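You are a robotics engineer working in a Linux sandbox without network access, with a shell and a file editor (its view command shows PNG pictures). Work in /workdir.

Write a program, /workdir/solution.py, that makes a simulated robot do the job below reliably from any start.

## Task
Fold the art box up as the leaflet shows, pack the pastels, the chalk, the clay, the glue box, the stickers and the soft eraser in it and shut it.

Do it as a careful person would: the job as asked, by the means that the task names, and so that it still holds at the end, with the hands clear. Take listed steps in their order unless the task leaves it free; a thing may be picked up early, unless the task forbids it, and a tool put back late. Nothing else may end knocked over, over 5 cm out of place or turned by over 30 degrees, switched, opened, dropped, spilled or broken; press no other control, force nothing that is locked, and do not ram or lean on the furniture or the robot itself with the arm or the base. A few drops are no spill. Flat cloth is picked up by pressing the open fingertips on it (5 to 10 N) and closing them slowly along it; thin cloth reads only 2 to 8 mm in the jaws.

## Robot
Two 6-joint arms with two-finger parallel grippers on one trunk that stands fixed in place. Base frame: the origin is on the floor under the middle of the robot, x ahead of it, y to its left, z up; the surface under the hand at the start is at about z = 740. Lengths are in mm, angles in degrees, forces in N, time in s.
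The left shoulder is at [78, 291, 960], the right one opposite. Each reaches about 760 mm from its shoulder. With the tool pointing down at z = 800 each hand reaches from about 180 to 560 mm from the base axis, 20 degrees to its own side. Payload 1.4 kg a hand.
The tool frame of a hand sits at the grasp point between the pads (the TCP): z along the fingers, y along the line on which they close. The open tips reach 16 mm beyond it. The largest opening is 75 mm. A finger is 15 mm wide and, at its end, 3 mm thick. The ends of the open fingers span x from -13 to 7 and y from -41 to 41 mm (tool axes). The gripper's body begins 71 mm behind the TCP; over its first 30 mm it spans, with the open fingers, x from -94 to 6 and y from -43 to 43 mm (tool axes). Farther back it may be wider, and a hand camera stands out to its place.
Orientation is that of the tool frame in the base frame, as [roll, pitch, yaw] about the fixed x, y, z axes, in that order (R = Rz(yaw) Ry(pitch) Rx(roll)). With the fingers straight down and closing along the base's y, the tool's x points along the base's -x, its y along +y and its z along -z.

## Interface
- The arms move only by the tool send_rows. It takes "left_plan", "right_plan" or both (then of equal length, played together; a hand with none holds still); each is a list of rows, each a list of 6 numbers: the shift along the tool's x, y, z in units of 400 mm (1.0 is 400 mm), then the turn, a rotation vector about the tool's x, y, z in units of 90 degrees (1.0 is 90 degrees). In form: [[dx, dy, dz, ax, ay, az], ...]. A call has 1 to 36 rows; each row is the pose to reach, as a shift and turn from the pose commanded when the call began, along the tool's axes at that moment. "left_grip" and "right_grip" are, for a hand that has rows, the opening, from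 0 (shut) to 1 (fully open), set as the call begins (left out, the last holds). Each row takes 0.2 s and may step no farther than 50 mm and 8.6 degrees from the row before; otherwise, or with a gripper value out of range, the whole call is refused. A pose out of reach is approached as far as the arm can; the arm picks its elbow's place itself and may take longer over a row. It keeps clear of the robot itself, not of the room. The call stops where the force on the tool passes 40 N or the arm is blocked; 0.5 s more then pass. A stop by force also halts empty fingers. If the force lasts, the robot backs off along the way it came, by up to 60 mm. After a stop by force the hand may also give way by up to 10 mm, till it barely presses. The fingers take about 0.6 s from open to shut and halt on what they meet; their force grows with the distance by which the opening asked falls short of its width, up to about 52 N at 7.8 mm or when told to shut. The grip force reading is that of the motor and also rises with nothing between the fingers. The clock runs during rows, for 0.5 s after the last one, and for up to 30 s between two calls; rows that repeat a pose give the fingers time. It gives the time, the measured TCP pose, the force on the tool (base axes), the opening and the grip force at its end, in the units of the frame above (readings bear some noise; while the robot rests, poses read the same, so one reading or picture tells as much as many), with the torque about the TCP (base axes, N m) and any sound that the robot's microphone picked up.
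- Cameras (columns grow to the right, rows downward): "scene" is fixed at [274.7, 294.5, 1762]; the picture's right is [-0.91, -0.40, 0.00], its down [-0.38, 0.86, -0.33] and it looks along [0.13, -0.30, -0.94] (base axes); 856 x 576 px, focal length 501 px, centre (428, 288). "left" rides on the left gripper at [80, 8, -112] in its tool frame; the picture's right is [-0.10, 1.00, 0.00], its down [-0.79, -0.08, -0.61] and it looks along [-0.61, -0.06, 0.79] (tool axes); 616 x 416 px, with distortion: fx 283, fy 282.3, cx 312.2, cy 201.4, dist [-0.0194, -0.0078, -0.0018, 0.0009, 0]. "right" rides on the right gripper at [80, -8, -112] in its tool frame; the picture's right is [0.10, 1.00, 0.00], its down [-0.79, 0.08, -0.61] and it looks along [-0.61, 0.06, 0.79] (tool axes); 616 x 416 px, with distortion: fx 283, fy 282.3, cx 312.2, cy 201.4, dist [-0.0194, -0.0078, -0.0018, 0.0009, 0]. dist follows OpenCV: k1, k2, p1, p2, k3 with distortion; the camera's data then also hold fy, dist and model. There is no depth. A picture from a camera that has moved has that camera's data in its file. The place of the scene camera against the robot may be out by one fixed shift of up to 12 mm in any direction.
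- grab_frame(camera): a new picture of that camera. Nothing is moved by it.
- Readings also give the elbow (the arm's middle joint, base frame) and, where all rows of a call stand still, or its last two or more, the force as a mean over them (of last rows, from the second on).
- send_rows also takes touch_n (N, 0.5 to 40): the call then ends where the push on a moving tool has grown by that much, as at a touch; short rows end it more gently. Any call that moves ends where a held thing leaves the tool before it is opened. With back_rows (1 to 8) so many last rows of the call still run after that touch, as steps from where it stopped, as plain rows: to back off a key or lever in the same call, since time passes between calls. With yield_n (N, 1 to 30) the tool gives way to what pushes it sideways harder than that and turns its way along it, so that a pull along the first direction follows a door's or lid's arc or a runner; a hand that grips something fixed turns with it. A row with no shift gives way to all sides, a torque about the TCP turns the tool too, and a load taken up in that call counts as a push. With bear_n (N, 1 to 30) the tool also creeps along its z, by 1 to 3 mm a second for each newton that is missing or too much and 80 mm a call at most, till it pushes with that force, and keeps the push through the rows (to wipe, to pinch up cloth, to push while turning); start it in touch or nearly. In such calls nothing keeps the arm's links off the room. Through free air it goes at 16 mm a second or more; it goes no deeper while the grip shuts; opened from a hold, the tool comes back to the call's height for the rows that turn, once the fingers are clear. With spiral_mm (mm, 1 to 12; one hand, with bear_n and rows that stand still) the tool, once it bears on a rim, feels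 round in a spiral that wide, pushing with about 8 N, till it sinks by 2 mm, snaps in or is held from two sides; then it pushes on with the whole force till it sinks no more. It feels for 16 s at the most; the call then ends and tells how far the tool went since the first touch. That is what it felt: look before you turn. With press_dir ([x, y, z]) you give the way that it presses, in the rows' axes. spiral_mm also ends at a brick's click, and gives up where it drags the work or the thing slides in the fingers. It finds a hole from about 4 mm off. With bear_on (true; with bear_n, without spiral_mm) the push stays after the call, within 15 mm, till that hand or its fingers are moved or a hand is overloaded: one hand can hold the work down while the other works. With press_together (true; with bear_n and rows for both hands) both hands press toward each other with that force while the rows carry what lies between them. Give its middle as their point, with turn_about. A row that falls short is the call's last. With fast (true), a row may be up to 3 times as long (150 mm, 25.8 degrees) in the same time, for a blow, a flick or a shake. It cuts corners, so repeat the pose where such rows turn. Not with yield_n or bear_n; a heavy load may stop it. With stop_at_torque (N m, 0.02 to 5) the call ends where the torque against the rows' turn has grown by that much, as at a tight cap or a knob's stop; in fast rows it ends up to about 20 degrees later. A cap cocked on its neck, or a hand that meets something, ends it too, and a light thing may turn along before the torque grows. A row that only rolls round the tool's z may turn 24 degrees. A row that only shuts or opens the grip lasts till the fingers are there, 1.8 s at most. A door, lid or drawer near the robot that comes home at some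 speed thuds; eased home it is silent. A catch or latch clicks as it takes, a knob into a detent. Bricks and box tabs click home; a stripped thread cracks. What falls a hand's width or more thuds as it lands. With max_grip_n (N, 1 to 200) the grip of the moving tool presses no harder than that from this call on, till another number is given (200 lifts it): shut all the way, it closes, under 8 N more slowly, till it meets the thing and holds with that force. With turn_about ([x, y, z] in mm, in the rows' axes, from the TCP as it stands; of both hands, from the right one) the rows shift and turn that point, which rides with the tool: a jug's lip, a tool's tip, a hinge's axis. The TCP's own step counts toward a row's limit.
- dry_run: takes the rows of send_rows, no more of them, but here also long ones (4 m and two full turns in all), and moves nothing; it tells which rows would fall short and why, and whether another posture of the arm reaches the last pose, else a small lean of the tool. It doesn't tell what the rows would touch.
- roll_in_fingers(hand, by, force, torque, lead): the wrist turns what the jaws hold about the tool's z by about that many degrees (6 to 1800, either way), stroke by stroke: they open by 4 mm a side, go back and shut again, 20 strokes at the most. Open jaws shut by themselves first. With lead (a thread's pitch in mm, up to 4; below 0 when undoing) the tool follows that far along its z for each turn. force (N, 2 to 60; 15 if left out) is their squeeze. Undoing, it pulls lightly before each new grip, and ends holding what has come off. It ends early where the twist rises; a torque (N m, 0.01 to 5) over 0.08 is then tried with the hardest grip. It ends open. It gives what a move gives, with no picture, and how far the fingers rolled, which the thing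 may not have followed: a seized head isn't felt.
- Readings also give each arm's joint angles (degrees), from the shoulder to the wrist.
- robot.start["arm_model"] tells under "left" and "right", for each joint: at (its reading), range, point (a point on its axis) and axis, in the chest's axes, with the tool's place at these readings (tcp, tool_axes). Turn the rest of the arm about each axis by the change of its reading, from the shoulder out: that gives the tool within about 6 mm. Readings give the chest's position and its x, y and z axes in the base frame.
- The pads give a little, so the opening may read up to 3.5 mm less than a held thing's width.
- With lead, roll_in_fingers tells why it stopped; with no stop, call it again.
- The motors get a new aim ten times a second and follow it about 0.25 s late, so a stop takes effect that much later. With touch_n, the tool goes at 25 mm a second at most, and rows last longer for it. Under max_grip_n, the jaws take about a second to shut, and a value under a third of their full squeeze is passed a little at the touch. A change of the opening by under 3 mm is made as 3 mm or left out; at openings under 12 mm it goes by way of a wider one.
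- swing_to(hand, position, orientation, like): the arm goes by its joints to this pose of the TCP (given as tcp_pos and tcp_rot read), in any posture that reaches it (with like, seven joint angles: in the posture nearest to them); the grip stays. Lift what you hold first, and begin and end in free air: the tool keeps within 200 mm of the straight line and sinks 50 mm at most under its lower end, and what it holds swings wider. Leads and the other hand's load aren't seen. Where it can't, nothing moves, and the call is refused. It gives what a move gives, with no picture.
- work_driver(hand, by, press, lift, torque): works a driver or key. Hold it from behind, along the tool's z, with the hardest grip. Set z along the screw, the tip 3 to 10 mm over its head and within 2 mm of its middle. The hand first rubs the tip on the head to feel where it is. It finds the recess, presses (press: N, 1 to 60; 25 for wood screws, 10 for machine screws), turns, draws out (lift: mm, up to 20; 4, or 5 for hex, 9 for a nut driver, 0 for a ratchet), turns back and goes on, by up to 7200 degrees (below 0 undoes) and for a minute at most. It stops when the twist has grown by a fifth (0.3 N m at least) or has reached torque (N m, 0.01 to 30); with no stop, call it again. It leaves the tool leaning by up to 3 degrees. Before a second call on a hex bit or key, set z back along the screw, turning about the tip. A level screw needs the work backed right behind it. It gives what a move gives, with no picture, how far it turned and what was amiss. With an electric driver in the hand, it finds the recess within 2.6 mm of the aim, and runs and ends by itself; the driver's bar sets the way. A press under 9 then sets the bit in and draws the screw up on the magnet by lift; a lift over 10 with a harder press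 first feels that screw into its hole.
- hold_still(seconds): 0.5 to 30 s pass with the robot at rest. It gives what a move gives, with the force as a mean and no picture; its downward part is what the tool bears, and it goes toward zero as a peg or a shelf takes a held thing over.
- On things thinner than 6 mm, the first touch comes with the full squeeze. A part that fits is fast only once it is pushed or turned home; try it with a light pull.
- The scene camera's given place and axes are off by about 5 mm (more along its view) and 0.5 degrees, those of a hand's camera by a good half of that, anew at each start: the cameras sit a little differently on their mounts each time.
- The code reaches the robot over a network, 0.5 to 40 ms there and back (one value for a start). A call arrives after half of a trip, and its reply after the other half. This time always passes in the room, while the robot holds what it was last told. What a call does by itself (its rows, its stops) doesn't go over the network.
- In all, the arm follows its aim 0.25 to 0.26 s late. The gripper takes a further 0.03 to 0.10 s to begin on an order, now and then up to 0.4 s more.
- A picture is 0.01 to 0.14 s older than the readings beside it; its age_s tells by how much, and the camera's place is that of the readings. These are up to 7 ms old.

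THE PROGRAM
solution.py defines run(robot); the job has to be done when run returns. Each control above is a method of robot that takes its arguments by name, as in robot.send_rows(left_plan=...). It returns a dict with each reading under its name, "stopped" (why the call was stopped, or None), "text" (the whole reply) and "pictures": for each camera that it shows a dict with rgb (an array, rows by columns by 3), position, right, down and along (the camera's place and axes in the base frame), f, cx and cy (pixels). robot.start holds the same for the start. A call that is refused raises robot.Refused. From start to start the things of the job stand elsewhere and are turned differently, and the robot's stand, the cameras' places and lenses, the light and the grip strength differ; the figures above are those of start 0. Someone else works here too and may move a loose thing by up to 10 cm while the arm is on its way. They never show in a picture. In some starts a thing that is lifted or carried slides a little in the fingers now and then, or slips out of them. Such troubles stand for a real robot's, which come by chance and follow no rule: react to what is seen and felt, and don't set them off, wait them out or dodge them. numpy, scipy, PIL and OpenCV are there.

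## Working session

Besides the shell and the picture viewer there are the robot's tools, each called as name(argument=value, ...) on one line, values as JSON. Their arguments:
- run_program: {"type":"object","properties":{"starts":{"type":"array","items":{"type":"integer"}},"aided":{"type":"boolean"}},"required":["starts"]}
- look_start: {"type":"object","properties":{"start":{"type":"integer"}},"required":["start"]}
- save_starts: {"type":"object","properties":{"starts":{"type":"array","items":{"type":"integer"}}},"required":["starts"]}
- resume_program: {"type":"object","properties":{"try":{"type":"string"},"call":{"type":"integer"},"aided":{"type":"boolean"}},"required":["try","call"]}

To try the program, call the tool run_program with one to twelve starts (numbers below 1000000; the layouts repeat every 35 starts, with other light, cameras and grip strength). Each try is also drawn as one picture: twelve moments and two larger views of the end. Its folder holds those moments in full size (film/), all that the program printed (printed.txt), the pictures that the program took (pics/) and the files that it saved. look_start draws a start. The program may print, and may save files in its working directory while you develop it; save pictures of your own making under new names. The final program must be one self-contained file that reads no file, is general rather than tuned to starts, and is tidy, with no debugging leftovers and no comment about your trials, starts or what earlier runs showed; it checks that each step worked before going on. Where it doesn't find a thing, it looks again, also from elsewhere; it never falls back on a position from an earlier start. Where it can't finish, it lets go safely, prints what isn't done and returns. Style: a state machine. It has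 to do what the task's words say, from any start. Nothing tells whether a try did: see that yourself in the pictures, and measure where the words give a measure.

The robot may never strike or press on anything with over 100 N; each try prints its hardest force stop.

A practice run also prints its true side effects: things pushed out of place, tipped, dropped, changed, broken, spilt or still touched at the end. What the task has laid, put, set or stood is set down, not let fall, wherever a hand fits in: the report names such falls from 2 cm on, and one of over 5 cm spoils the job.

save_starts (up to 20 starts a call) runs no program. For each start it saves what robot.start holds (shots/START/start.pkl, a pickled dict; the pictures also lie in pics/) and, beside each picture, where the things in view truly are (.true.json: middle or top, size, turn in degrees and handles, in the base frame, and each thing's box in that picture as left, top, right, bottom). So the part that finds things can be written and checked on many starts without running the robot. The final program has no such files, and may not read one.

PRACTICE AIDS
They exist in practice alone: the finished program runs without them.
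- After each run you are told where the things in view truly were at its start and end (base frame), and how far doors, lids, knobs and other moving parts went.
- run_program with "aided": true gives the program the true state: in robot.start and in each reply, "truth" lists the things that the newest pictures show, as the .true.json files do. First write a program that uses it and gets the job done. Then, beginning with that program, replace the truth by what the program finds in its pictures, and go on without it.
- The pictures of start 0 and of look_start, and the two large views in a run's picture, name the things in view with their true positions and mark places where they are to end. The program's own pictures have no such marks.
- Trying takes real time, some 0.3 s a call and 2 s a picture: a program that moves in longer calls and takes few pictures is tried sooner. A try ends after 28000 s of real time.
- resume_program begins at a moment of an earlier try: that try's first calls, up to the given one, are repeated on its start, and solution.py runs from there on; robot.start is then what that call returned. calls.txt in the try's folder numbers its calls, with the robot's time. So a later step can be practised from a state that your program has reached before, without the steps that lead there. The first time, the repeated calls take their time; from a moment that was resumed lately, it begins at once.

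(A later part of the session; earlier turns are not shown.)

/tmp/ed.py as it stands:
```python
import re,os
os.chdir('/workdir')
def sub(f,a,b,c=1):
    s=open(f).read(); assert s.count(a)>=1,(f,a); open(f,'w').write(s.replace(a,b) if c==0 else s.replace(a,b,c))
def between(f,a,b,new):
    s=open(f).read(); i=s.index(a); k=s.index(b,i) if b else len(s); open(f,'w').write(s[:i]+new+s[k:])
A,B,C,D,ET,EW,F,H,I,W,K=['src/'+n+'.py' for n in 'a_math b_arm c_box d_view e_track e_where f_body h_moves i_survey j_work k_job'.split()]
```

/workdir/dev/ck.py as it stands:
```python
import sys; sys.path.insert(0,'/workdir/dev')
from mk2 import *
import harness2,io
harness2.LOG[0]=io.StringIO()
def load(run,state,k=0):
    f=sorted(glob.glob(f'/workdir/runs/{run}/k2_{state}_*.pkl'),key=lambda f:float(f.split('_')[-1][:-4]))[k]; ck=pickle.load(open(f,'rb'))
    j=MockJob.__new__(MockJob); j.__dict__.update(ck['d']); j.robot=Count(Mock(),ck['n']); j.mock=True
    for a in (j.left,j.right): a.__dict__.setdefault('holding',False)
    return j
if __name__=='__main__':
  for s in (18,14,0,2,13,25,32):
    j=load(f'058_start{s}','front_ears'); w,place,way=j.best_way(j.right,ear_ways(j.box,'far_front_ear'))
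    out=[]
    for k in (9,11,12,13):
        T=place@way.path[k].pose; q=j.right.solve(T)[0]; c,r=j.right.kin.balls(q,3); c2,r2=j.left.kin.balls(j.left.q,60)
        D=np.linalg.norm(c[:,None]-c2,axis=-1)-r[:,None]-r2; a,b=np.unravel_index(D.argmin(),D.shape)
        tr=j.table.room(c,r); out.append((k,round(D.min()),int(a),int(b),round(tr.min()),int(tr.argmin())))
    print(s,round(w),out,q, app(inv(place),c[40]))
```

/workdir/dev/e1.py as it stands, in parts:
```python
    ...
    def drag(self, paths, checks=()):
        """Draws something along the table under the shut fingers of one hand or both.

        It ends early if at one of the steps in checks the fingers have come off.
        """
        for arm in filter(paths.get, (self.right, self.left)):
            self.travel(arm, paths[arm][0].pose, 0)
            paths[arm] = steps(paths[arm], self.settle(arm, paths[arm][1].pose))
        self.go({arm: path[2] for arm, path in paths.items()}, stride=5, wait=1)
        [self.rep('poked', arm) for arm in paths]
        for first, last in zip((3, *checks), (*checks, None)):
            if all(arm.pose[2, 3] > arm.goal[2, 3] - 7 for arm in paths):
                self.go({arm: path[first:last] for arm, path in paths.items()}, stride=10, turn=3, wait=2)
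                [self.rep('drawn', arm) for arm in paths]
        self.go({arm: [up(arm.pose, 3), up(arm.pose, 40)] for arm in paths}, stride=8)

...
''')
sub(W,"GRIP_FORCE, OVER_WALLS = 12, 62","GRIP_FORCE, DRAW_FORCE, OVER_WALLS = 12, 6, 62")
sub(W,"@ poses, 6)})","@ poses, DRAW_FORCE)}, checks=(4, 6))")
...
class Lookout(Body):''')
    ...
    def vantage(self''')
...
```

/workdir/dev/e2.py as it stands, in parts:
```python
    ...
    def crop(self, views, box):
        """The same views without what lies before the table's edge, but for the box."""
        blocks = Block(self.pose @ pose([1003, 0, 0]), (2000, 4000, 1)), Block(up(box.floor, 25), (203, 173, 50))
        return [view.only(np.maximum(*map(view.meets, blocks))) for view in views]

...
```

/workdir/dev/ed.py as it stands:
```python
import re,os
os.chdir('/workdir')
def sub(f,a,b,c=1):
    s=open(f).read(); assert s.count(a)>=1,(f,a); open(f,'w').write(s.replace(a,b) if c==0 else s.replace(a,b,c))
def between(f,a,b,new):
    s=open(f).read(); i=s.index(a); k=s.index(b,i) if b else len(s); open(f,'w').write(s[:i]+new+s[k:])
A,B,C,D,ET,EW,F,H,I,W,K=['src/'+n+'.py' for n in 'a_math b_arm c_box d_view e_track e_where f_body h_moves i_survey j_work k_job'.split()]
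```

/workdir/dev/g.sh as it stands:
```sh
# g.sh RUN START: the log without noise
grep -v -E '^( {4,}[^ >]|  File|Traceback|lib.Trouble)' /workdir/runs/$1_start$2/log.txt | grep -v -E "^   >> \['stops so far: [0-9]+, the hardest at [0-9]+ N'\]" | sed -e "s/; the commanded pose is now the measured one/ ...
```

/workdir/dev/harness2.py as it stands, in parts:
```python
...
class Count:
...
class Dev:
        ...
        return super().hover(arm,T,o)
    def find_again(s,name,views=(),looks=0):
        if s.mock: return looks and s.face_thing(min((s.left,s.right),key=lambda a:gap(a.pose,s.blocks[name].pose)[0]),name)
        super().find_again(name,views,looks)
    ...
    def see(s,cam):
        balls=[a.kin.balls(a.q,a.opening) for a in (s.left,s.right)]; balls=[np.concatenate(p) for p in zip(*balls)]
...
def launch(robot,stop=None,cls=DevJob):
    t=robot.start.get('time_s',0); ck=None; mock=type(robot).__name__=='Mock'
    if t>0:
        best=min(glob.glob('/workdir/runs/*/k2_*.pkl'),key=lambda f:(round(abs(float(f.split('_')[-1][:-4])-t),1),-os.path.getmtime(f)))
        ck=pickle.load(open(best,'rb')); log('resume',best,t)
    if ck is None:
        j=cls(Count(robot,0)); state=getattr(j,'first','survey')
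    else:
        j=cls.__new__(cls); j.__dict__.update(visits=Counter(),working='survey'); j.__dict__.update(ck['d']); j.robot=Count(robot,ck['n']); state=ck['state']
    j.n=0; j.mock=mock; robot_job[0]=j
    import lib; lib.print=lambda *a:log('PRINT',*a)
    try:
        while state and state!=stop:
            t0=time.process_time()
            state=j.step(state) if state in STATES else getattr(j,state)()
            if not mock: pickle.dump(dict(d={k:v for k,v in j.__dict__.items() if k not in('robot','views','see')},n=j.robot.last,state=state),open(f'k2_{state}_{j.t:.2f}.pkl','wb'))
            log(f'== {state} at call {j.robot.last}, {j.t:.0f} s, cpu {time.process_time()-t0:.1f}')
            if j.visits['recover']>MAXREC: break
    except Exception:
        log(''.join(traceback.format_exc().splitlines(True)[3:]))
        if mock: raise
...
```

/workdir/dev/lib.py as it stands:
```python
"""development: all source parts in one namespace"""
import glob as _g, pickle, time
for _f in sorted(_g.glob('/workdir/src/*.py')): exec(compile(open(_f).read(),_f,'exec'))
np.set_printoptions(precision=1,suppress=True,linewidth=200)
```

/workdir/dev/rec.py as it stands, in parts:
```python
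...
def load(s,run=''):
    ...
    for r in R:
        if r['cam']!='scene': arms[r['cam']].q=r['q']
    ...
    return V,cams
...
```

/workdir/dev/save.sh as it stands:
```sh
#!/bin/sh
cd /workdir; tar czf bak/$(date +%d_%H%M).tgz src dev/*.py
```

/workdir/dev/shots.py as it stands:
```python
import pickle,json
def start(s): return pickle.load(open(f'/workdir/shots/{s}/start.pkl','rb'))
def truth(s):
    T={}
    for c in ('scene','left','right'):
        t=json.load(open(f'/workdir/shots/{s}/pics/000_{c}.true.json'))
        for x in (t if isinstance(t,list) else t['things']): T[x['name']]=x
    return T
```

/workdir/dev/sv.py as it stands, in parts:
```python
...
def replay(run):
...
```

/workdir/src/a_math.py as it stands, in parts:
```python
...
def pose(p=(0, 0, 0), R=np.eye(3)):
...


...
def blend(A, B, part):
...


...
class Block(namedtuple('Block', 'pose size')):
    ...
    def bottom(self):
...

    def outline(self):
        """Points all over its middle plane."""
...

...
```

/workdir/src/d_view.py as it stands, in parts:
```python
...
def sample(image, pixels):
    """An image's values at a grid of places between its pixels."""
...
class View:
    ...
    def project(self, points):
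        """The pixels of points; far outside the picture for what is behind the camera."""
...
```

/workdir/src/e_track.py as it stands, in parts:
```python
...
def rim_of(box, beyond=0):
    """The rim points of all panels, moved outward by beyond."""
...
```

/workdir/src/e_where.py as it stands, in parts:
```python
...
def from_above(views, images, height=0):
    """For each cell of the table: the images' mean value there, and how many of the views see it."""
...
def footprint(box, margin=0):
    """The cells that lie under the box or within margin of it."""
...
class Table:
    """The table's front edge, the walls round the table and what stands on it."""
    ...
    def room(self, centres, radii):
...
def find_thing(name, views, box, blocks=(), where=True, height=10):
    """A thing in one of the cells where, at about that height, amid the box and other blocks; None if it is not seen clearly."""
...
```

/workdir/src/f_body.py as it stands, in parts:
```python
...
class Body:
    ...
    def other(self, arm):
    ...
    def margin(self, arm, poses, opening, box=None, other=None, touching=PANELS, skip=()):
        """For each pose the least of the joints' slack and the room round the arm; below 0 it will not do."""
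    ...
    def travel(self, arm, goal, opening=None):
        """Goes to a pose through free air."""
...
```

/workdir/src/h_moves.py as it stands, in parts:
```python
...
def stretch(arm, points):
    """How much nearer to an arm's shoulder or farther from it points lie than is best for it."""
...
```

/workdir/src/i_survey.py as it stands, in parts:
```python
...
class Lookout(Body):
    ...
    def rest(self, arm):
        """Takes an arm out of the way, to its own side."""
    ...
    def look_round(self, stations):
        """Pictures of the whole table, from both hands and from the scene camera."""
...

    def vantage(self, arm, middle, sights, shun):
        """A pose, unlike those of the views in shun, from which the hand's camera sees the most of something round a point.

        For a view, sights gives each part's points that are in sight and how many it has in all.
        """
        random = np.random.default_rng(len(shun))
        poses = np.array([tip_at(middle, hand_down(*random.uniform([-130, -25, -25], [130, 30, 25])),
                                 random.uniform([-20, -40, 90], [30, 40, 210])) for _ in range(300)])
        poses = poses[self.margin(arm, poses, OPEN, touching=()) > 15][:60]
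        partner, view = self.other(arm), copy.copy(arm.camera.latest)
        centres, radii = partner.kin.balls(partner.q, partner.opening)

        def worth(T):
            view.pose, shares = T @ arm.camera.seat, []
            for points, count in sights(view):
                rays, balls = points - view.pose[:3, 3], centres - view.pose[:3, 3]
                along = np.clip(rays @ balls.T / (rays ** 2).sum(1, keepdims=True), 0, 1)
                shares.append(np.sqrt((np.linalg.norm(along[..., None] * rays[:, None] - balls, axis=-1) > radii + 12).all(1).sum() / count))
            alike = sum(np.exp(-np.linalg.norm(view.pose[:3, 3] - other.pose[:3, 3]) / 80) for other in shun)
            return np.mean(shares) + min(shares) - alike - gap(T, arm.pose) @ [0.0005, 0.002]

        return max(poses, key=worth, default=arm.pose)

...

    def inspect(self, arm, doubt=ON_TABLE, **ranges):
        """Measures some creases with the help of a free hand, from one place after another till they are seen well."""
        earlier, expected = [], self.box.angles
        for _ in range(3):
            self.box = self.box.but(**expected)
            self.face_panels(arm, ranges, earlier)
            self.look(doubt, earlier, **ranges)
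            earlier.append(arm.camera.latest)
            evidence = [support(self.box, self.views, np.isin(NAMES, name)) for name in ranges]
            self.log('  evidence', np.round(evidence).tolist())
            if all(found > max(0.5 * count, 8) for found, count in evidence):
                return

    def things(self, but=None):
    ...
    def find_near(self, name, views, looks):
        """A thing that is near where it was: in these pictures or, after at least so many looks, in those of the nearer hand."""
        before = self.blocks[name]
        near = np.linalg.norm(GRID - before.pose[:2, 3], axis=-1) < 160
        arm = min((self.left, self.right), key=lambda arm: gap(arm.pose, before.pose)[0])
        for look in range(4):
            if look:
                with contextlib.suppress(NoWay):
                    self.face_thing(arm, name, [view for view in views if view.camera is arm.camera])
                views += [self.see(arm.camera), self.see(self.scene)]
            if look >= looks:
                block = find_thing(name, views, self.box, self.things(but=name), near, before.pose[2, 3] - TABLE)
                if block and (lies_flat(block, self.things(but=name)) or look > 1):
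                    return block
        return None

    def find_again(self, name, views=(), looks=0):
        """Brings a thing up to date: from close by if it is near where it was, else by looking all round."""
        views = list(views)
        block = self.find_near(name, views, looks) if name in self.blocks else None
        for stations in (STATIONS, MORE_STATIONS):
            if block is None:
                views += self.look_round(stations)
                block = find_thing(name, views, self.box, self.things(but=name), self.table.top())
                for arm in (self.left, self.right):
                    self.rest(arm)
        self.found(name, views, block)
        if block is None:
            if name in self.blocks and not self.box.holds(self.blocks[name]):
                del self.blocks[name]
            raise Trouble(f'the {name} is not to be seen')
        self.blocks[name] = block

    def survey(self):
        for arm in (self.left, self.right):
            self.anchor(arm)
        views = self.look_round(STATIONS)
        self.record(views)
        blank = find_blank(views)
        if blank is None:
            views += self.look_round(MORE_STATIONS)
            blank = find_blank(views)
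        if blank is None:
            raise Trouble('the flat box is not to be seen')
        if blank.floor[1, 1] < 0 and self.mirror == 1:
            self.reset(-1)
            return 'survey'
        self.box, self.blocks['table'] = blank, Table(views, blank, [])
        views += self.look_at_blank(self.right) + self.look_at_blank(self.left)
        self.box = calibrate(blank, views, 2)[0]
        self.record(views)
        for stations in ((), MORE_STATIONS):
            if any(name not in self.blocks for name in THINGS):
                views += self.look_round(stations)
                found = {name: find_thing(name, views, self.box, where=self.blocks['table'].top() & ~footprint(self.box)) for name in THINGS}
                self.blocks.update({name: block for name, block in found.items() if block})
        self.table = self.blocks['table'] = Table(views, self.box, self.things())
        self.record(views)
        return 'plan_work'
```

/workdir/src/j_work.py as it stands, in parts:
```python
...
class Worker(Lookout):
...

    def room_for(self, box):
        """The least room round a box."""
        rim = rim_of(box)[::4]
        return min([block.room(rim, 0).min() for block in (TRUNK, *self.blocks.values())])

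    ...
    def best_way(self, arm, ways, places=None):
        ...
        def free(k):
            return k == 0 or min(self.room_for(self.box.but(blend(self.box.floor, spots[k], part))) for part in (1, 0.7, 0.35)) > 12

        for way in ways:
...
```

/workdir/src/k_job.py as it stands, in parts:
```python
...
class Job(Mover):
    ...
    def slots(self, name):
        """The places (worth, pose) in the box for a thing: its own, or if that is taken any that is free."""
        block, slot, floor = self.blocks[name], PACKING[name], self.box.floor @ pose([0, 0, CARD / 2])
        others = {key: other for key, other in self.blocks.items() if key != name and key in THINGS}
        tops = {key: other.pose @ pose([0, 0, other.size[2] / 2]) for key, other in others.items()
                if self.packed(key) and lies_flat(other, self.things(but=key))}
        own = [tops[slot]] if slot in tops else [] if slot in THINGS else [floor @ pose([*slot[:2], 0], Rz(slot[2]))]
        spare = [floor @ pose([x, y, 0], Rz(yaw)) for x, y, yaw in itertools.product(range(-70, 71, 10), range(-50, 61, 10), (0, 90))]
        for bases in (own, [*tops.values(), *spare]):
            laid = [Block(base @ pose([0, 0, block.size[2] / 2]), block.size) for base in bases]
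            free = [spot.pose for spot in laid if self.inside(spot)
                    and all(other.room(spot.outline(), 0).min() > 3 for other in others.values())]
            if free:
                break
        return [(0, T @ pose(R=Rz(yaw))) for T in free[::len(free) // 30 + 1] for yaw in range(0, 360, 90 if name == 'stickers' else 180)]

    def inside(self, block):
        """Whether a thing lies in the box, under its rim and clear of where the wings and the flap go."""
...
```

View /tmp/a.png

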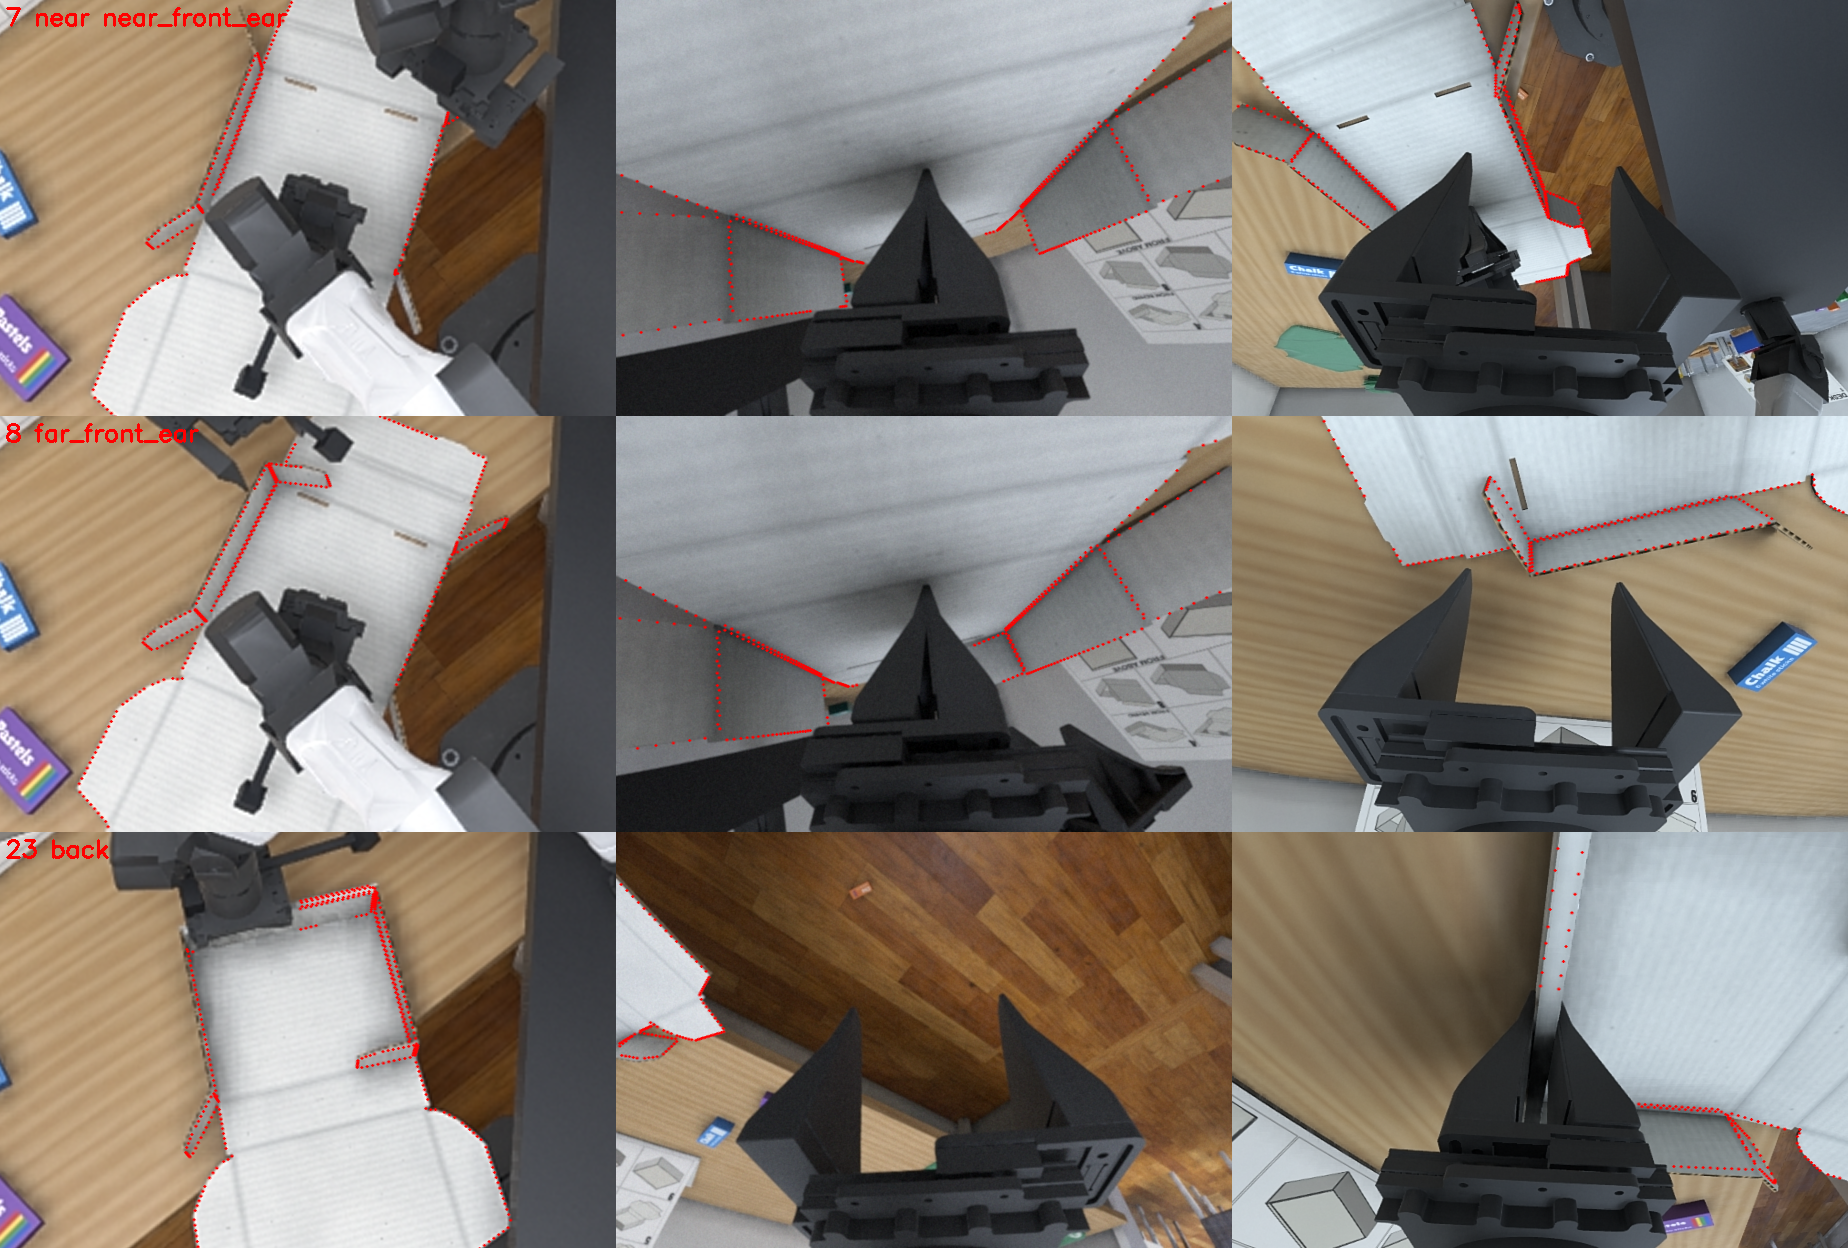

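```bash
cd /workdir; cat > dev/e3.py <<'E'
from ed import *
sub(I,'''    def vantage(self, arm, middle, sights, shun):''','''    def vantage(self, arm, middle, sights, shun, roam=0):''')
sub(I,'''        poses = poses[self.margin(arm, poses, OPEN, touching=()) > 15][:60]''','''        poses[:, :2, 3] += random.uniform(-roam, roam, (len(poses), 2))
        poses = poses[self.margin(arm, poses, OPEN, touching=()) > 15][:60]''')
sub(I,'''    def inspect(self, arm''','''    def look_at_gap(self, views):
        """Pictures of the part of the table within reach that the views show least of."""
        points = np.dstack([GRID, np.full(GRID.shape[:2], TABLE + 10)])
        arms = self.left, self.right
        wanted = (self.table.top() & ~footprint(self.box) & (TRUNK.room(points + [0, 0, 100], 0) > 0)
                  & (np.minimum(*(stretch(arm, points) for arm in arms)) < 320))
        wanted = wanted / (1 + from_above(self.table.crop(views, self.box), [1] * len(views))[1]) ** 2
        middle = points.reshape(-1, 3)[cv2.GaussianBlur(wanted, (0, 0), 25 / CELL).argmax()]
        spots = points[(wanted > wanted.max() / 3) & (np.linalg.norm(points - middle, axis=-1) < 120)][::5]
        arm = min(arms, key=lambda arm: np.linalg.norm(middle - arm.kin.base))

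        def sights(view):
            open_to_view = TRUNK.room(np.linspace(spots, view.pose[:3, 3], 12), 5).min(0) > 0
            return [(spots[open_to_view & (sample(view.free, view.project(spots)[None])[0] > 0.5)], len(spots))]

        found = []
        with contextlib.suppress(NoWay):
            for _ in range(2 * bool(len(spots))):
                self.travel(arm, self.vantage(arm, middle, sights, found + views[-2:], 150), OPEN)
                found.append(self.see(arm.camera))
        return found

    def inspect(self, arm''')
sub(I,'''block = find_thing(name, views, self.box, self.things(but=name), near, before.pose[2, 3] - TABLE)''',
'''block = find_thing(name, self.table.crop(views, self.box), self.box, self.things(but=name), near, before.pose[2, 3] - TABLE)''')
between(I,'''    def find_again(''','''        self.found(name''','''    def search(self, names, views, rounds):
        """The things of these names that are found anywhere on the table, looking from more places while one is missing."""
        found = {}
        for stations in (*rounds, None, None):
            if len(found) < len(names):
                views += self.look_at_gap(views) if stations is None else self.look_round(stations)
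                cropped, others = self.table.crop(views, self.box), [block for name, block in self.blocks.items() if name in THINGS.keys() - names]
                where = self.table.top() & ~(footprint(self.box) & (self.box.angles['front'] < 45))
                blocks = {name: find_thing(name, cropped, self.box, others, where) for name in names if name not in found}
                found.update({name: block for name, block in blocks.items() if block})
        for arm in (self.left, self.right):
            self.rest(arm)
        return found

    def find_again(self, name, views=(), looks=0):
        """Brings a thing up to date: from close by if it is near where it was, else by looking all round."""
        views = list(views)
        block = self.find_near(name, views, looks) if name in self.blocks else None
        block = block or self.search([name], views, (STATIONS, MORE_STATIONS)).get(name)
''')
sub(I,'''        self.box, self.blocks['table'] = blank, Table(views, blank, [])
''','''        self.box = blank
        self.table = self.blocks['table'] = Table(views, blank, [])
''')
between(I,'''        for stations in ((), MORE_STATIONS):''','''        self.table = self.blocks['table'] = Table(views, self.box, self.things())''','''        self.blocks.update(self.search(THINGS, views, ((), MORE_STATIONS)))
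''')
# draws
sub(W,'GRIP_FORCE, DRAW_FORCE, OVER_WALLS = 12, 6, 62','GRIP_FORCE, DRAW_FORCE, OVER_WALLS = 12, 9, 62')
sub(W,'arm.pose[2, 3] > arm.goal[2, 3] - 7 for arm in paths','arm.pose[2, 3] > arm.goal[2, 3] - 12 for arm in paths')
# nudges may push loose things
sub(W,'''            return k == 0 or min(self.room_for(self.box.but(blend(self.box.floor, spots[k], part))) for part in (1, 0.7, 0.35)) > 12
''','''            boxes = (self.box.but(blend(self.box.floor, spots[k], part)) for part in (1, 0.7, 0.35))
            return k == 0 or min(self.room_for(box, fixed_only=self.pressing) for box in boxes) > 12
''')
sub(W,'''    def room_for(self, box):
        """The least room round a box."""
        rim = rim_of(box)[::4]
        return min([block.room(rim, 0).min() for block in (TRUNK, *self.blocks.values())])''','''    def room_for(self, box, fixed_only=False):
        """The least room round a box."""
        rim = rim_of(box)[::4]
        return min(block.room(rim, 0).min() for block in [TRUNK, self.table] + ([] if fixed_only else self.things()))''')
sub(K,'''        for bases in (own, [*tops.values(), *spare]):''','''        for bases, clearance in ((own, 3), ([*tops.values(), *spare], 12), ([*tops.values(), *spare], 3)):''')
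sub(K,'''            free = [spot.pose for spot in laid if self.inside(spot)
                    and all(other.room(spot.outline(), 0).min() > 3 for other in others.values())]''','''            free = [spot.pose for spot in laid if self.inside(spot) and all(
                other.room(spot.outline(), 0).min() > (3 if other.top() < spot.bottom() + 2 else clearance) for other in others.values())]''')
sub('dev/harness2.py',"j.robot=Count(robot,ck['n']); state=ck['state']\n","""j.robot=Count(robot,ck['n']); state=ck['state']
        if j.table is not None and j.table.clearance.shape!=GRID.shape[:2]: j.table.clearance=np.pad(j.table.clearance,((GRID.shape[0]-len(j.table.clearance),0),(0,0)),'edge')
""")
E
python3 dev/e3.py; grep -n "bare" src/*.py dev/*.py | grep -v e_where | head; sed -n 1,200p dev/fake.py; cat dev/all.py; grep -n "GRID =" bak/* 2>/dev/null | head -3; ls bak | tail -3
```

```text
dev/plan.py:6:    for c in GRID[j.table.bare][::1]: cv2.circle(im,tuple(px(c)),1,(190,220,240),-1)
"""a survey checkpoint for every layout from its start pictures and the truth -> /tmp/fake/S.pkl"""
from mk2 import *
os.makedirs('/tmp/fake',exist_ok=True)
FE=Table.front_edge
for n in map(int,sys.argv[1:]):
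    m=Mock(); m.start=shots.start(n); T=shots.truth(n); j=MockJob.__new__(MockJob); j.mock=True; Body.__init__(j,m)
    if cos(T['art box']['yaw'])<0: j.reset(-1)
    T={t['name']:t for t in mirror_truth(list(T.values()),j.mirror)}; box=Box(floor_from(T,None))
    balls=[np.concatenate(p) for p in zip(*[a.kin.balls(a.q,a.opening) for a in (j.left,j.right)])]
    V=[View(c,m.start['pictures'][c.name] if j.mirror==1 else reflected(m.start['pictures'][c.name]),balls) for c in (j.scene,j.left.camera,j.right.camera)]
    for v in V:
        if v.camera.arm: v.pose=v.pose@swivel(box,v,8)[0]
        refine(box,[v],{},(20,14,9,6,4,2),np.repeat([8,3] if v.camera.arm else [8,.5],3),outline=True)
        f,c=support(box,[v]); v.good=not v.camera.arm or f>max(25,.6*c)
    for k in THINGS:
        if k in T: j.blocks[k]=Block(pose([*T[k]['centre'][:2],740+THINGS[k].size[2]/2],Rz(T[k]['yaw'])),THINGS[k].size)
    if n not in (4,7):
        def fe(votes,blank):
            near=(np.linalg.norm(GRID-blank.floor[:2,3],axis=-1)<520)&(votes!=0)
            sc={e:votes[near][GRID[near][:,0]>e].sum()-votes[near][GRID[near][:,0]<=e].sum() for e in (205,255,305,355)}
            return pose([max(sc,key=sc.get),0,740])
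        Table.front_edge=staticmethod(fe)
    else: Table.front_edge=staticmethod(FE)
    j.box=box; j.table=Table([v for v in V if v.good],box,list(j.blocks.values())); j.blocks['table']=j.table
    for a in (j.left,j.right): a.command=a.goal=pose([330,-300*a.kin.sign,960],FRONT_GRIP); a.q=a.kin.inverse(a.goal)[0]; a.reported=a.plain.forward(a.q); a.adrift=False
    print(n,[k for k in THINGS if k not in T],box.floor[:2,3].round(),round(yaw_of(box.floor)),j.table.pose[:2,3].round(),round(yaw_of(j.table.pose)),[(w[:2].round(1).tolist(),round(e)) for w,e in j.table.walls])
    pickle.dump({k:v for k,v in j.__dict__.items() if k!='robot'},open(f'/tmp/fake/{n}.pkl','wb'))
"""all.py stop [starts]: mock runs from the fake surveys"""
from mk2 import *
import harness2,multiprocessing,io
import lib; lib.print=lambda *a:None
def one(n):
    harness2.LOG[0]=io.StringIO(); j=MockJob.__new__(MockJob); j.__dict__.update(pickle.load(open(f'/tmp/fake/{n}.pkl','rb'))); j.robot=Count(Mock(),0); j.visits=Counter(); j.working='survey'; state='plan_work'; t=time.process_time()
    try:
        k=0
        while state and state!=sys.argv[1] and k<55: k+=1; j.visits[state]+=1; log(f'[{state}]'); state=getattr(j,state)()
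    except Trouble as e: log('FAIL',e)
    except Exception: log(traceback.format_exc()[-700:])
    L=[l.strip() for l in harness2.LOG[0].getvalue().split('\n') if l and (not l.startswith('  ') or 'CLOSE' in l and int(l.split()[2])<0 or 'route' in l and int(l.split()[2])<-8)]
    return f'{n} ({time.process_time()-t:.0f}s) '+' '.join(l for l,m in zip(L,L[1:]+['[']) if not(l[0]=='[' and m[0]=='['))
with multiprocessing.Pool(2) as p:
    for r in p.imap(one,[int(a) for a in sys.argv[2:]] or range(35)): print(r,flush=True)
01_1846.tgz
01_1850.tgz
01_1939.tgz
```

```bash
cd /workdir; cat > dev/e4.py <<'E'
from ed import *
between(I,'''    def search(self''','''        for arm in (self.left, self.right):
            self.rest(arm)
        return found''','''    def search(self, names, views, rounds, where):
        """The things of these names that are found in the cells where, looking from more places while one is missing."""
        found, others = {}, [block for name, block in self.blocks.items() if name in THINGS and name not in names]
        for stations in (*rounds, None, None):
            if len(found) < len(names):
                views += self.look_at_gap(views) if stations is None else self.look_round(stations)
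                cropped = self.table.crop(views, self.box)
                blocks = {name: find_thing(name, cropped, self.box, others, where) for name in names if name not in found}
                found.update({name: block for name, block in blocks.items() if block})
''')
sub(I,'(STATIONS, MORE_STATIONS)).get(name)','(STATIONS, MORE_STATIONS), self.table.top()).get(name)')
sub(I,'self.search(THINGS, views, ((), MORE_STATIONS))','self.search(THINGS, views, ((), MORE_STATIONS), self.table.top() & ~footprint(self.box))')
E
python3 dev/e4.py; cd dev; cat > q10.py <<'E'
from sv import *
import sys,shots
for run in sys.argv[1:]:
    V,b,arms=replay(run); j=load(run,'plan_work'); j.table=j.blocks['table']=Table(V,b,[])
    for a in (j.left,j.right): a.camera.latest=[v for v in V if v.camera.name==a.name][-1]
    tr=j.travel
    def travel(arm,T,o=None):
        tr(arm,T,o); C=T@arm.camera.seat; print(arm.side,T[:3,3],T[:3,2],'cam',C[:3,3],C[:3,2])
    j.travel=travel
    def see(c):
        v=copy.copy(c.latest); v.pose=c.arm.goal@c.seat; print(' pixel',v.project([67,-482,750.]),v.project([88,-512,750.])); return v
    j.see=see; t=time.time()
    for k in range(2): V+=j.look_at_gap(V); print(time.time()-t)
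E
python3 q10.py 069_start7
```

```text
right [ 116.8 -530.5  831. ] [-0.5  0.1 -0.9] cam [ 134.6 -480.2  955. ] [-0.1 -0.4 -0.9]
 pixel [339.6  65.2] [334.2 120.2]
right [ 161.1 -528.9  899.6] [-0.1 -0.  -1. ] cam [ 125.4 -588.8 1015.2] [ 0.3  0.5 -0.8]
 pixel [408.8  77.4] [372.3  64.8]
0.7949683666229248
right [ 134.3 -559.3  851.9] [-0.2 -0.3 -0.9] cam [  94.6 -480.5  954.1] [ 0.3 -0.6 -0.7]
 pixel [426.1 -68.1] [391.    9.1]
right [ 161.1 -536.9  899.6] [-0.1 -0.  -1. ] cam [ 125.4 -596.8 1015.2] [ 0.3  0.5 -0.8]
 pixel [412.7  84.6] [377.   72.5]
1.6630933284759521
```

```bash
cd /workdir/dev; python3 mk2.py -; cat ../solution.py; cat treg.py | head -30; cd ..; sh dev/save.sh
```

```text
import sys; sys.path.insert(0,'/workdir/dev')
from harness2 import *
def run(robot): launch(robot,None)
"""treg.py [RUN/thing_N ...]: the thing finder on saved searches"""
from th import *
def truth_blocks(T,but):
    out=[]
    for n,t in T.items():
        if n in THINGS and n!=but:
            out.append(Block(pose(t['centre'],Rz(t['yaw'])),THINGS[n].size))
    return out
def one(f):
    d,V=views(f); T={t['name']:t for v in V for t in v.raw['truth']}; name=d['name']; t=T.get(name)
    if t is None: return f,name,'not in truth',None
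    if 'box' in d: box,blocks,sh=d['box'],d['blocks'],d['shift']
    else:
        fl=floor_from(T,None)
        if fl is None: return f,name,'no box',None
        box=Box(fl,{NAME[n]:x['now'] for n,x in T.items() if 'now' in x and n in NAME}); blocks=truth_blocks(T,name); sh=np.eye(4)
    c=np.array(t['centre']); t0=time.process_time()
    near=np.linalg.norm(GRID-c[:2],axis=-1)<160
    b=find_thing(name,V,box,blocks,near,c[2]-TABLE)
    if b is None: return f,name,len(V),'NONE',c
    e=b.pose[:3,3]-app(sh,c); a=wrap(yaw_of(b.pose)-t['yaw'],90 if name=='stickers' else 180)
    bad=np.linalg.norm(e[:2])>8 or abs(a)>6 or abs(e[2])>4 or b.size!=THINGS[name].size
    return f,name,len(V),'BAD' if bad else 'ok',e,round(a),b.size,t.get('tilt'),lies_flat(b,blocks),round(time.process_time()-t0,1)
if __name__=='__main__':
    fs=sys.argv[1:] or sorted(f[14:-4] for f in glob.glob('/workdir/runs/*/thing_*.pkl'))
    E=[];ts=[]
    with multiprocessing.Pool(2) as p:
        for r in p.imap(one,fs):
            if r[3]=='ok': E.append([*r[4],r[5]]); ts.append(r[-1])
```

run_program(starts=[7,4], aided=true)

```text
start 7: the program ran to its end; ended at 325 s after 284 calls; force stops 0; side effects: art box on the floor; picture: runs/070_start7/film.png
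truly, at the start (base frame, mm): art box middle [358.0, -341.0, 741.0], turned -66.0 degrees; pastels middle [771.0, -144.0, 748.0], turned -113.0 degrees; art box inside top [360.0, -340.0, 743.0], turned -66.0 degrees; chalk middle [713.0, 35.0, 750.0], turned -68.0 degrees; clay middle [643.0, -70.0, 749.0], turned -38.0 degrees; glue box middle [379.0, -687.0, 750.0], turned -41.0 degrees; stickers middle [67.0, -482.0, 750.0], turned 125.0 degrees; soft eraser middle [321.0, -582.0, 748.0], turned 133.0 degrees; art box inner wall middle [200.0, -410.0, 741.0], turned to -0.0 degrees (shut 90.0, open 0.0); art box right front ear middle [307.0, -503.0, 741.0], turned to -0.0 degrees (shut 90.0, open 0.0); art box wall top middle [227.0, -399.0, 741.0], turned to -0.0 degrees (shut 90.0, open 0.0); art box front wall middle [255.0, -387.0, 741.0], turned to -0.0 degrees (shut 90.0, open 0.0); art box right side middle [410.0, -458.0, 741.0], turned to 0.0 degrees (shut 90.0, open 0.0); art box left front ear middle [204.0, -269.0, 741.0], turned to -0.0 degrees (shut 90.0, open 0.0); art box left side middle [306.0, -224.0, 741.0], turned to 0.0 degrees (shut 90.0, open 0.0)
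truly, at the end (base frame, mm): art box middle [359.0, 211.0, 2.0], turned -167.0 degrees; pastels middle [771.0, -144.0, 748.0], turned -113.0 degrees; art box inside top [359.0, 212.0, 0.0], turned -167.0 degrees; chalk middle [713.0, 35.0, 750.0], turned -68.0 degrees; clay middle [656.0, -63.0, 749.0], turned -58.0 degrees; glue box middle [379.0, -687.0, 750.0], turned -41.0 degrees; stickers middle [67.0, -482.0, 750.0], turned 125.0 degrees; soft eraser middle [321.0, -582.0, 748.0], turned 133.0 degrees; art kit leaflet middle [636.0, -572.0, 873.0], turned -140.0 degrees
truly, parts that move: art box inner wall turns from 90 (shut) to 0 (open) degrees: -0 at the start, -0 to -0 on the way, -0 at the end; art box right front ear turns from 90 (shut) to 0 (open) degrees: -0 at the start, -0 to -0 on the way, 0 at the end; art box wall top turns from 90 (shut) to 0 (open) degrees: -0 at the start, -0 to -0 on the way, 0 at the end; art box front wall turns from 90 (shut) to 0 (open) degrees: -0 at the start, -0 to -0 on the way, -0 at the end; art box right side turns from 90 (shut) to 0 (open) degrees: 0 at the start, 0 to 0 on the way, 0 at the end; art box left front ear turns from 90 (shut) to 0 (open) degrees: -0 at the start, -0 to -0 on the way, 0 at the end; art box left side turns from 90 (shut) to 0 (open) degrees: 0 at the start, 0 to 0 on the way, 0 at the end; art box left back ear turns from 90 (shut) to 0 (open) degrees: 0 at the start, 0 to 0 on the way, 0 at the end

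start 4: the program ran to its end; ended at 180 s after 117 calls; force stops 0; side effects: none; picture: runs/070_start4/film.png
truly, at the start (base frame, mm): art box middle [420.0, -366.0, 741.0], turned -38.0 degrees; pastels middle [653.0, 64.0, 748.0], turned 143.0 degrees; art box inside top [421.0, -365.0, 743.0], turned -38.0 degrees; chalk middle [702.0, -84.0, 750.0], turned 128.0 degrees; clay middle [505.0, 8.0, 749.0], turned -29.0 degrees; glue box middle [88.0, -512.0, 750.0], turned -110.0 degrees; stickers middle [216.0, -611.0, 750.0], turned -5.0 degrees; soft eraser middle [337.0, -622.0, 748.0], turned -35.0 degrees; art box left front ear middle [250.0, -377.0, 741.0], turned to -0.0 degrees (shut 90.0, open 0.0); art box left side middle [319.0, -288.0, 741.0], turned to 0.0 degrees (shut 90.0, open 0.0); art box front wall middle [351.0, -456.0, 741.0], turned to -0.0 degrees (shut 90.0, open 0.0); art box wall top middle [333.0, -480.0, 741.0], turned to -0.0 degrees (shut 90.0, open 0.0); art box inner wall middle [315.0, -503.0, 741.0], turned to -0.0 degrees (shut 90.0, open 0.0); art box left back ear middle [388.0, -199.0, 741.0], turned to 0.0 degrees (shut 90.0, open 0.0); art box back wall middle [489.0, -277.0, 741.0], turned to -0.0 degrees (shut 90.0, open 0.0); art box right front ear middle [453.0, -534.0, 741.0], turned to -0.0 degrees (shut 90.0, open 0.0)
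truly, at the end (base frame, mm): art box middle [420.0, -366.0, 741.0], turned -38.0 degrees; pastels middle [653.0, 64.0, 748.0], turned 143.0 degrees; art box inside top [421.0, -365.0, 743.0], turned -38.0 degrees; chalk middle [702.0, -84.0, 750.0], turned 128.0 degrees; clay middle [505.0, 8.0, 749.0], turned -29.0 degrees; glue box middle [88.0, -512.0, 750.0], turned -110.0 degrees; stickers middle [216.0, -611.0, 750.0], turned -5.0 degrees; soft eraser middle [337.0, -622.0, 748.0], turned -35.0 degrees; art box left side middle [319.0, -288.0, 741.0], turned to 0.0 degrees (shut 90.0, open 0.0); art box left front ear middle [250.0, -377.0, 741.0], turned to -0.0 degrees (shut 90.0, open 0.0); art box left back ear middle [388.0, -199.0, 741.0], turned to 0.0 degrees (shut 90.0, open 0.0); art box front wall middle [351.0, -456.0, 741.0], turned to -0.0 degrees (shut 90.0, open 0.0); art box back wall middle [489.0, -277.0, 741.0], turned to -0.0 degrees (shut 90.0, open 0.0); art box wall top middle [333.0, -480.0, 741.0], turned to -0.0 degrees (shut 90.0, open 0.0); art box inner wall middle [315.0, -503.0, 741.0], turned to -0.0 degrees (shut 90.0, open 0.0); art box left lid wing middle [465.0, -117.0, 741.0], turned to 0.0 degrees (shut 90.0, open 0.0)
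truly, parts that move: art box left front ear turns from 90 (shut) to 0 (open) degrees: -0 at the start, -0 to -0 on the way, -0 at the end; art box left side turns from 90 (shut) to 0 (open) degrees: 0 at the start, 0 to 0 on the way, 0 at the end; art box front wall turns from 90 (shut) to 0 (open) degrees: -0 at the start, -0 to -0 on the way, -0 at the end; art box wall top turns from 90 (shut) to 0 (open) degrees: -0 at the start, -0 to -0 on the way, -0 at the end; art box inner wall turns from 90 (shut) to 0 (open) degrees: -0 at the start, -0 to -0 on the way, -0 at the end; art box left back ear turns from 90 (shut) to 0 (open) degrees: 0 at the start, 0 to 0 on the way, 0 at the end; art box back wall turns from 90 (shut) to 0 (open) degrees: -0 at the start, -0 to -0 on the way, -0 at the end; art box right front ear turns from 90 (shut) to 0 (open) degrees: -0 at the start, -0 to -0 on the way, -0 at the end
```

```bash
cd /workdir; sh dev/g.sh 070 7 200 | head -60; echo; sh dev/g.sh 070 4 200 | head -50
```

```text
blank [ 359.4 -339.9] -66.2 err [1.4 1.1] -0.2 offsets [-0.6  0.4 -0.2 -0.3 -1.3  0.5 -0.2 -1.3  0.7  0.1 -0.1] [-0.4 -0.   0.5 -3.1 -1.9  1.   0.3  3.  -1.5 -0.1 -0.3]
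things [('past', (3, 2, 0, 17)), ('glue', (2, -2, -4, 20)), ('stic', (2, 0, 0, 20)), ('chal', (4, 1, 4, 21)), ('clay', (2, 1, 1, 18)), ('soft', (2, 0, -1, 16))]
table [ 217.8 -217.8] -45.0 [(array([ 0.7, -0.7,  0. ]), np.float64(978.6357851621817)), (array([-0.7, -0.7,  0. ]), np.float64(373.35238046649715))]
== plan_work at call 73, 119 s, cpu 30.9
work -12.5 [ 400. -130.] -15 [(280, -275, -28), (400, -130, -15)] {'clay'} [] 0
== drag_blank at call 75, 123 s, cpu 4.0
SNAP 0 look 0.95 [ 359. -340.] -66 err [ 0.1  0.1 -0. ] tilt 0 
drag 9 2 [ 308. -298.] -42
  poked: l tip [-70.  111.9  -0.2] err [-7.6 -2.7 -4.3] [-0.2  2.1 -0.2] F [-3.  -1.   9.5] w 0.0
  poked: r tip [  2.6 -51.6   1.7] err [ 3.3  6.6 -0.7] [ 1.3 -0.9 -0. ] F [-0.5 -0.1 10.1] w 0.0
   >> ["left hand out of reach, approached as far as the arm can: row 16 (row 16: the arm would meet the robot's body; short by 5.0 mm and 0.0 degrees)"]
PRINT drag_blank: a move fell short
== recover at call 86, 146 s, cpu 0.6
  lost 0.19
SNAP 1 look 0.94 [ 303. -301.] -55 err [ 0.  -0.4 -0. ] tilt 0 
== plan_work at call 94, 160 s, cpu 0.7
work -12.5 [ 400. -130.] -15 [(302, -296, -15), (400, -130, -15)] {'clay'} [] 0
== drag_blank at call 99, 164 s, cpu 3.6
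SNAP 2 look 0.95 [ 303. -301.] -55 err [ 0.1 -0.4 -0. ] tilt 0 
drag 9 2 [ 302. -296.] -17
  poked: l tip [ -4.8 112.5  -0.9] err [-10.2   0.2  -4.9] [ 0.3  2.7 -0.2] F [-4.8  0.5 11.5] w 0.0
  poked: r tip [  4.5 -50.1   1.6] err [ 6.1  6.9 -0.8] [ 1.5 -1.4  0.1] F [-0.5 -0.7 11.7] w 0.0
   >> ["left hand out of reach, approached as far as the arm can: row 17 (row 17: the arm would meet the robot's body; short by 5.0 mm and 0.0 degrees)"]
PRINT drag_blank: a move fell short
== recover at call 109, 186 s, cpu 0.7
   >> ["left hand out of reach, approached as far as the arm can: row 1 (row 1: the arm would meet the robot's body; short by 23.0 mm and 4.0 degrees)"]
   >> ['heard: thud, thud']
  lost 0.01
  lost 0.17
PRINT recover: the box is not where it was
== recover at call 144, 220 s, cpu 2.8
  lost 0.18
  lost 0.18
PRINT recover: the box is not where it was
== recover at call 179, 247 s, cpu 2.6
  lost 0.17
  lost 0.15
PRINT recover: the box is not where it was
== recover at call 213, 273 s, cpu 2.5
  lost 0.14
  lost 0.17
PRINT recover: the box is not where it was
== recover at call 247, 299 s, cpu 2.2
  lost 0.2
  lost 0.19
PRINT recover: the box is not where it was
== recover at call 281, 325 s, cpu 2.5

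blank [ 419.7 -365. ] -37.9 err [-0.3  1. ] 0.1 offsets [ 0.1  0.  -0.  -1.8  0.5 -1.2  0.2  0.5  0.5  0.  -0. ] [-0.1  0.1  0.7  0.6 -0.  -2.7 -0.2  0.9 -0.1  0.1 -0.2]
things [('past', (3, -1, 1, 17)), ('glue', (0, 2, 0, 20)), ('stic', (-1, 3, 0, 20)), ('chal', (3, 1, 2, 21)), ('clay', (-1, 3, 0, 18)), ('soft', (-1, 0, -4, 16))]
table [ 217.8 -217.8] -45.0 [(array([ 0.7, -0.7,  0. ]), np.float64(992.7779207859127)), (array([-0.7, -0.7,  0. ]), np.float64(376.1808075912433))]
== plan_work at call 73, 126 s, cpu 29.5
PRINT plan_work: there is no room to fold the box
== recover at call 75, 130 s, cpu 3.5
SNAP 0 look 0.95 [ 420. -365.] -38 err [-0. -0.  0.] tilt 0 
== plan_work at call 78, 137 s, cpu 0.3
PRINT plan_work: there is no room to fold the box
== recover at call 83, 140 s, cpu 3.5
SNAP 1 look 0.95 [ 420. -365.] -38 err [-0. -0.  0.] tilt 0 
== plan_work at call 86, 147 s, cpu 0.3
PRINT plan_work: there is no room to fold the box
== recover at call 91, 150 s, cpu 3.4
SNAP 2 look 0.95 [ 420. -365.] -38 err [-0.  0.  0.] tilt 0 
== plan_work at call 94, 156 s, cpu 0.3
PRINT plan_work: there is no room to fold the box
== recover at call 99, 159 s, cpu 3.4
SNAP 3 look 0.95 [ 420. -365.] -38 err [-0. -0.  0.] tilt 0 
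== plan_work at call 102, 166 s, cpu 0.2
PRINT plan_work: there is no room to fold the box
== recover at call 107, 169 s, cpu 3.5
SNAP 4 look 0.95 [ 420. -365.] -38 err [-0.   0.1  0. ] tilt 0 
== plan_work at call 111, 177 s, cpu 0.3
PRINT Not done: the box is not folded up, nothing is packed and it is not shut.
== None at call 117, 180 s, cpu 0.0
```

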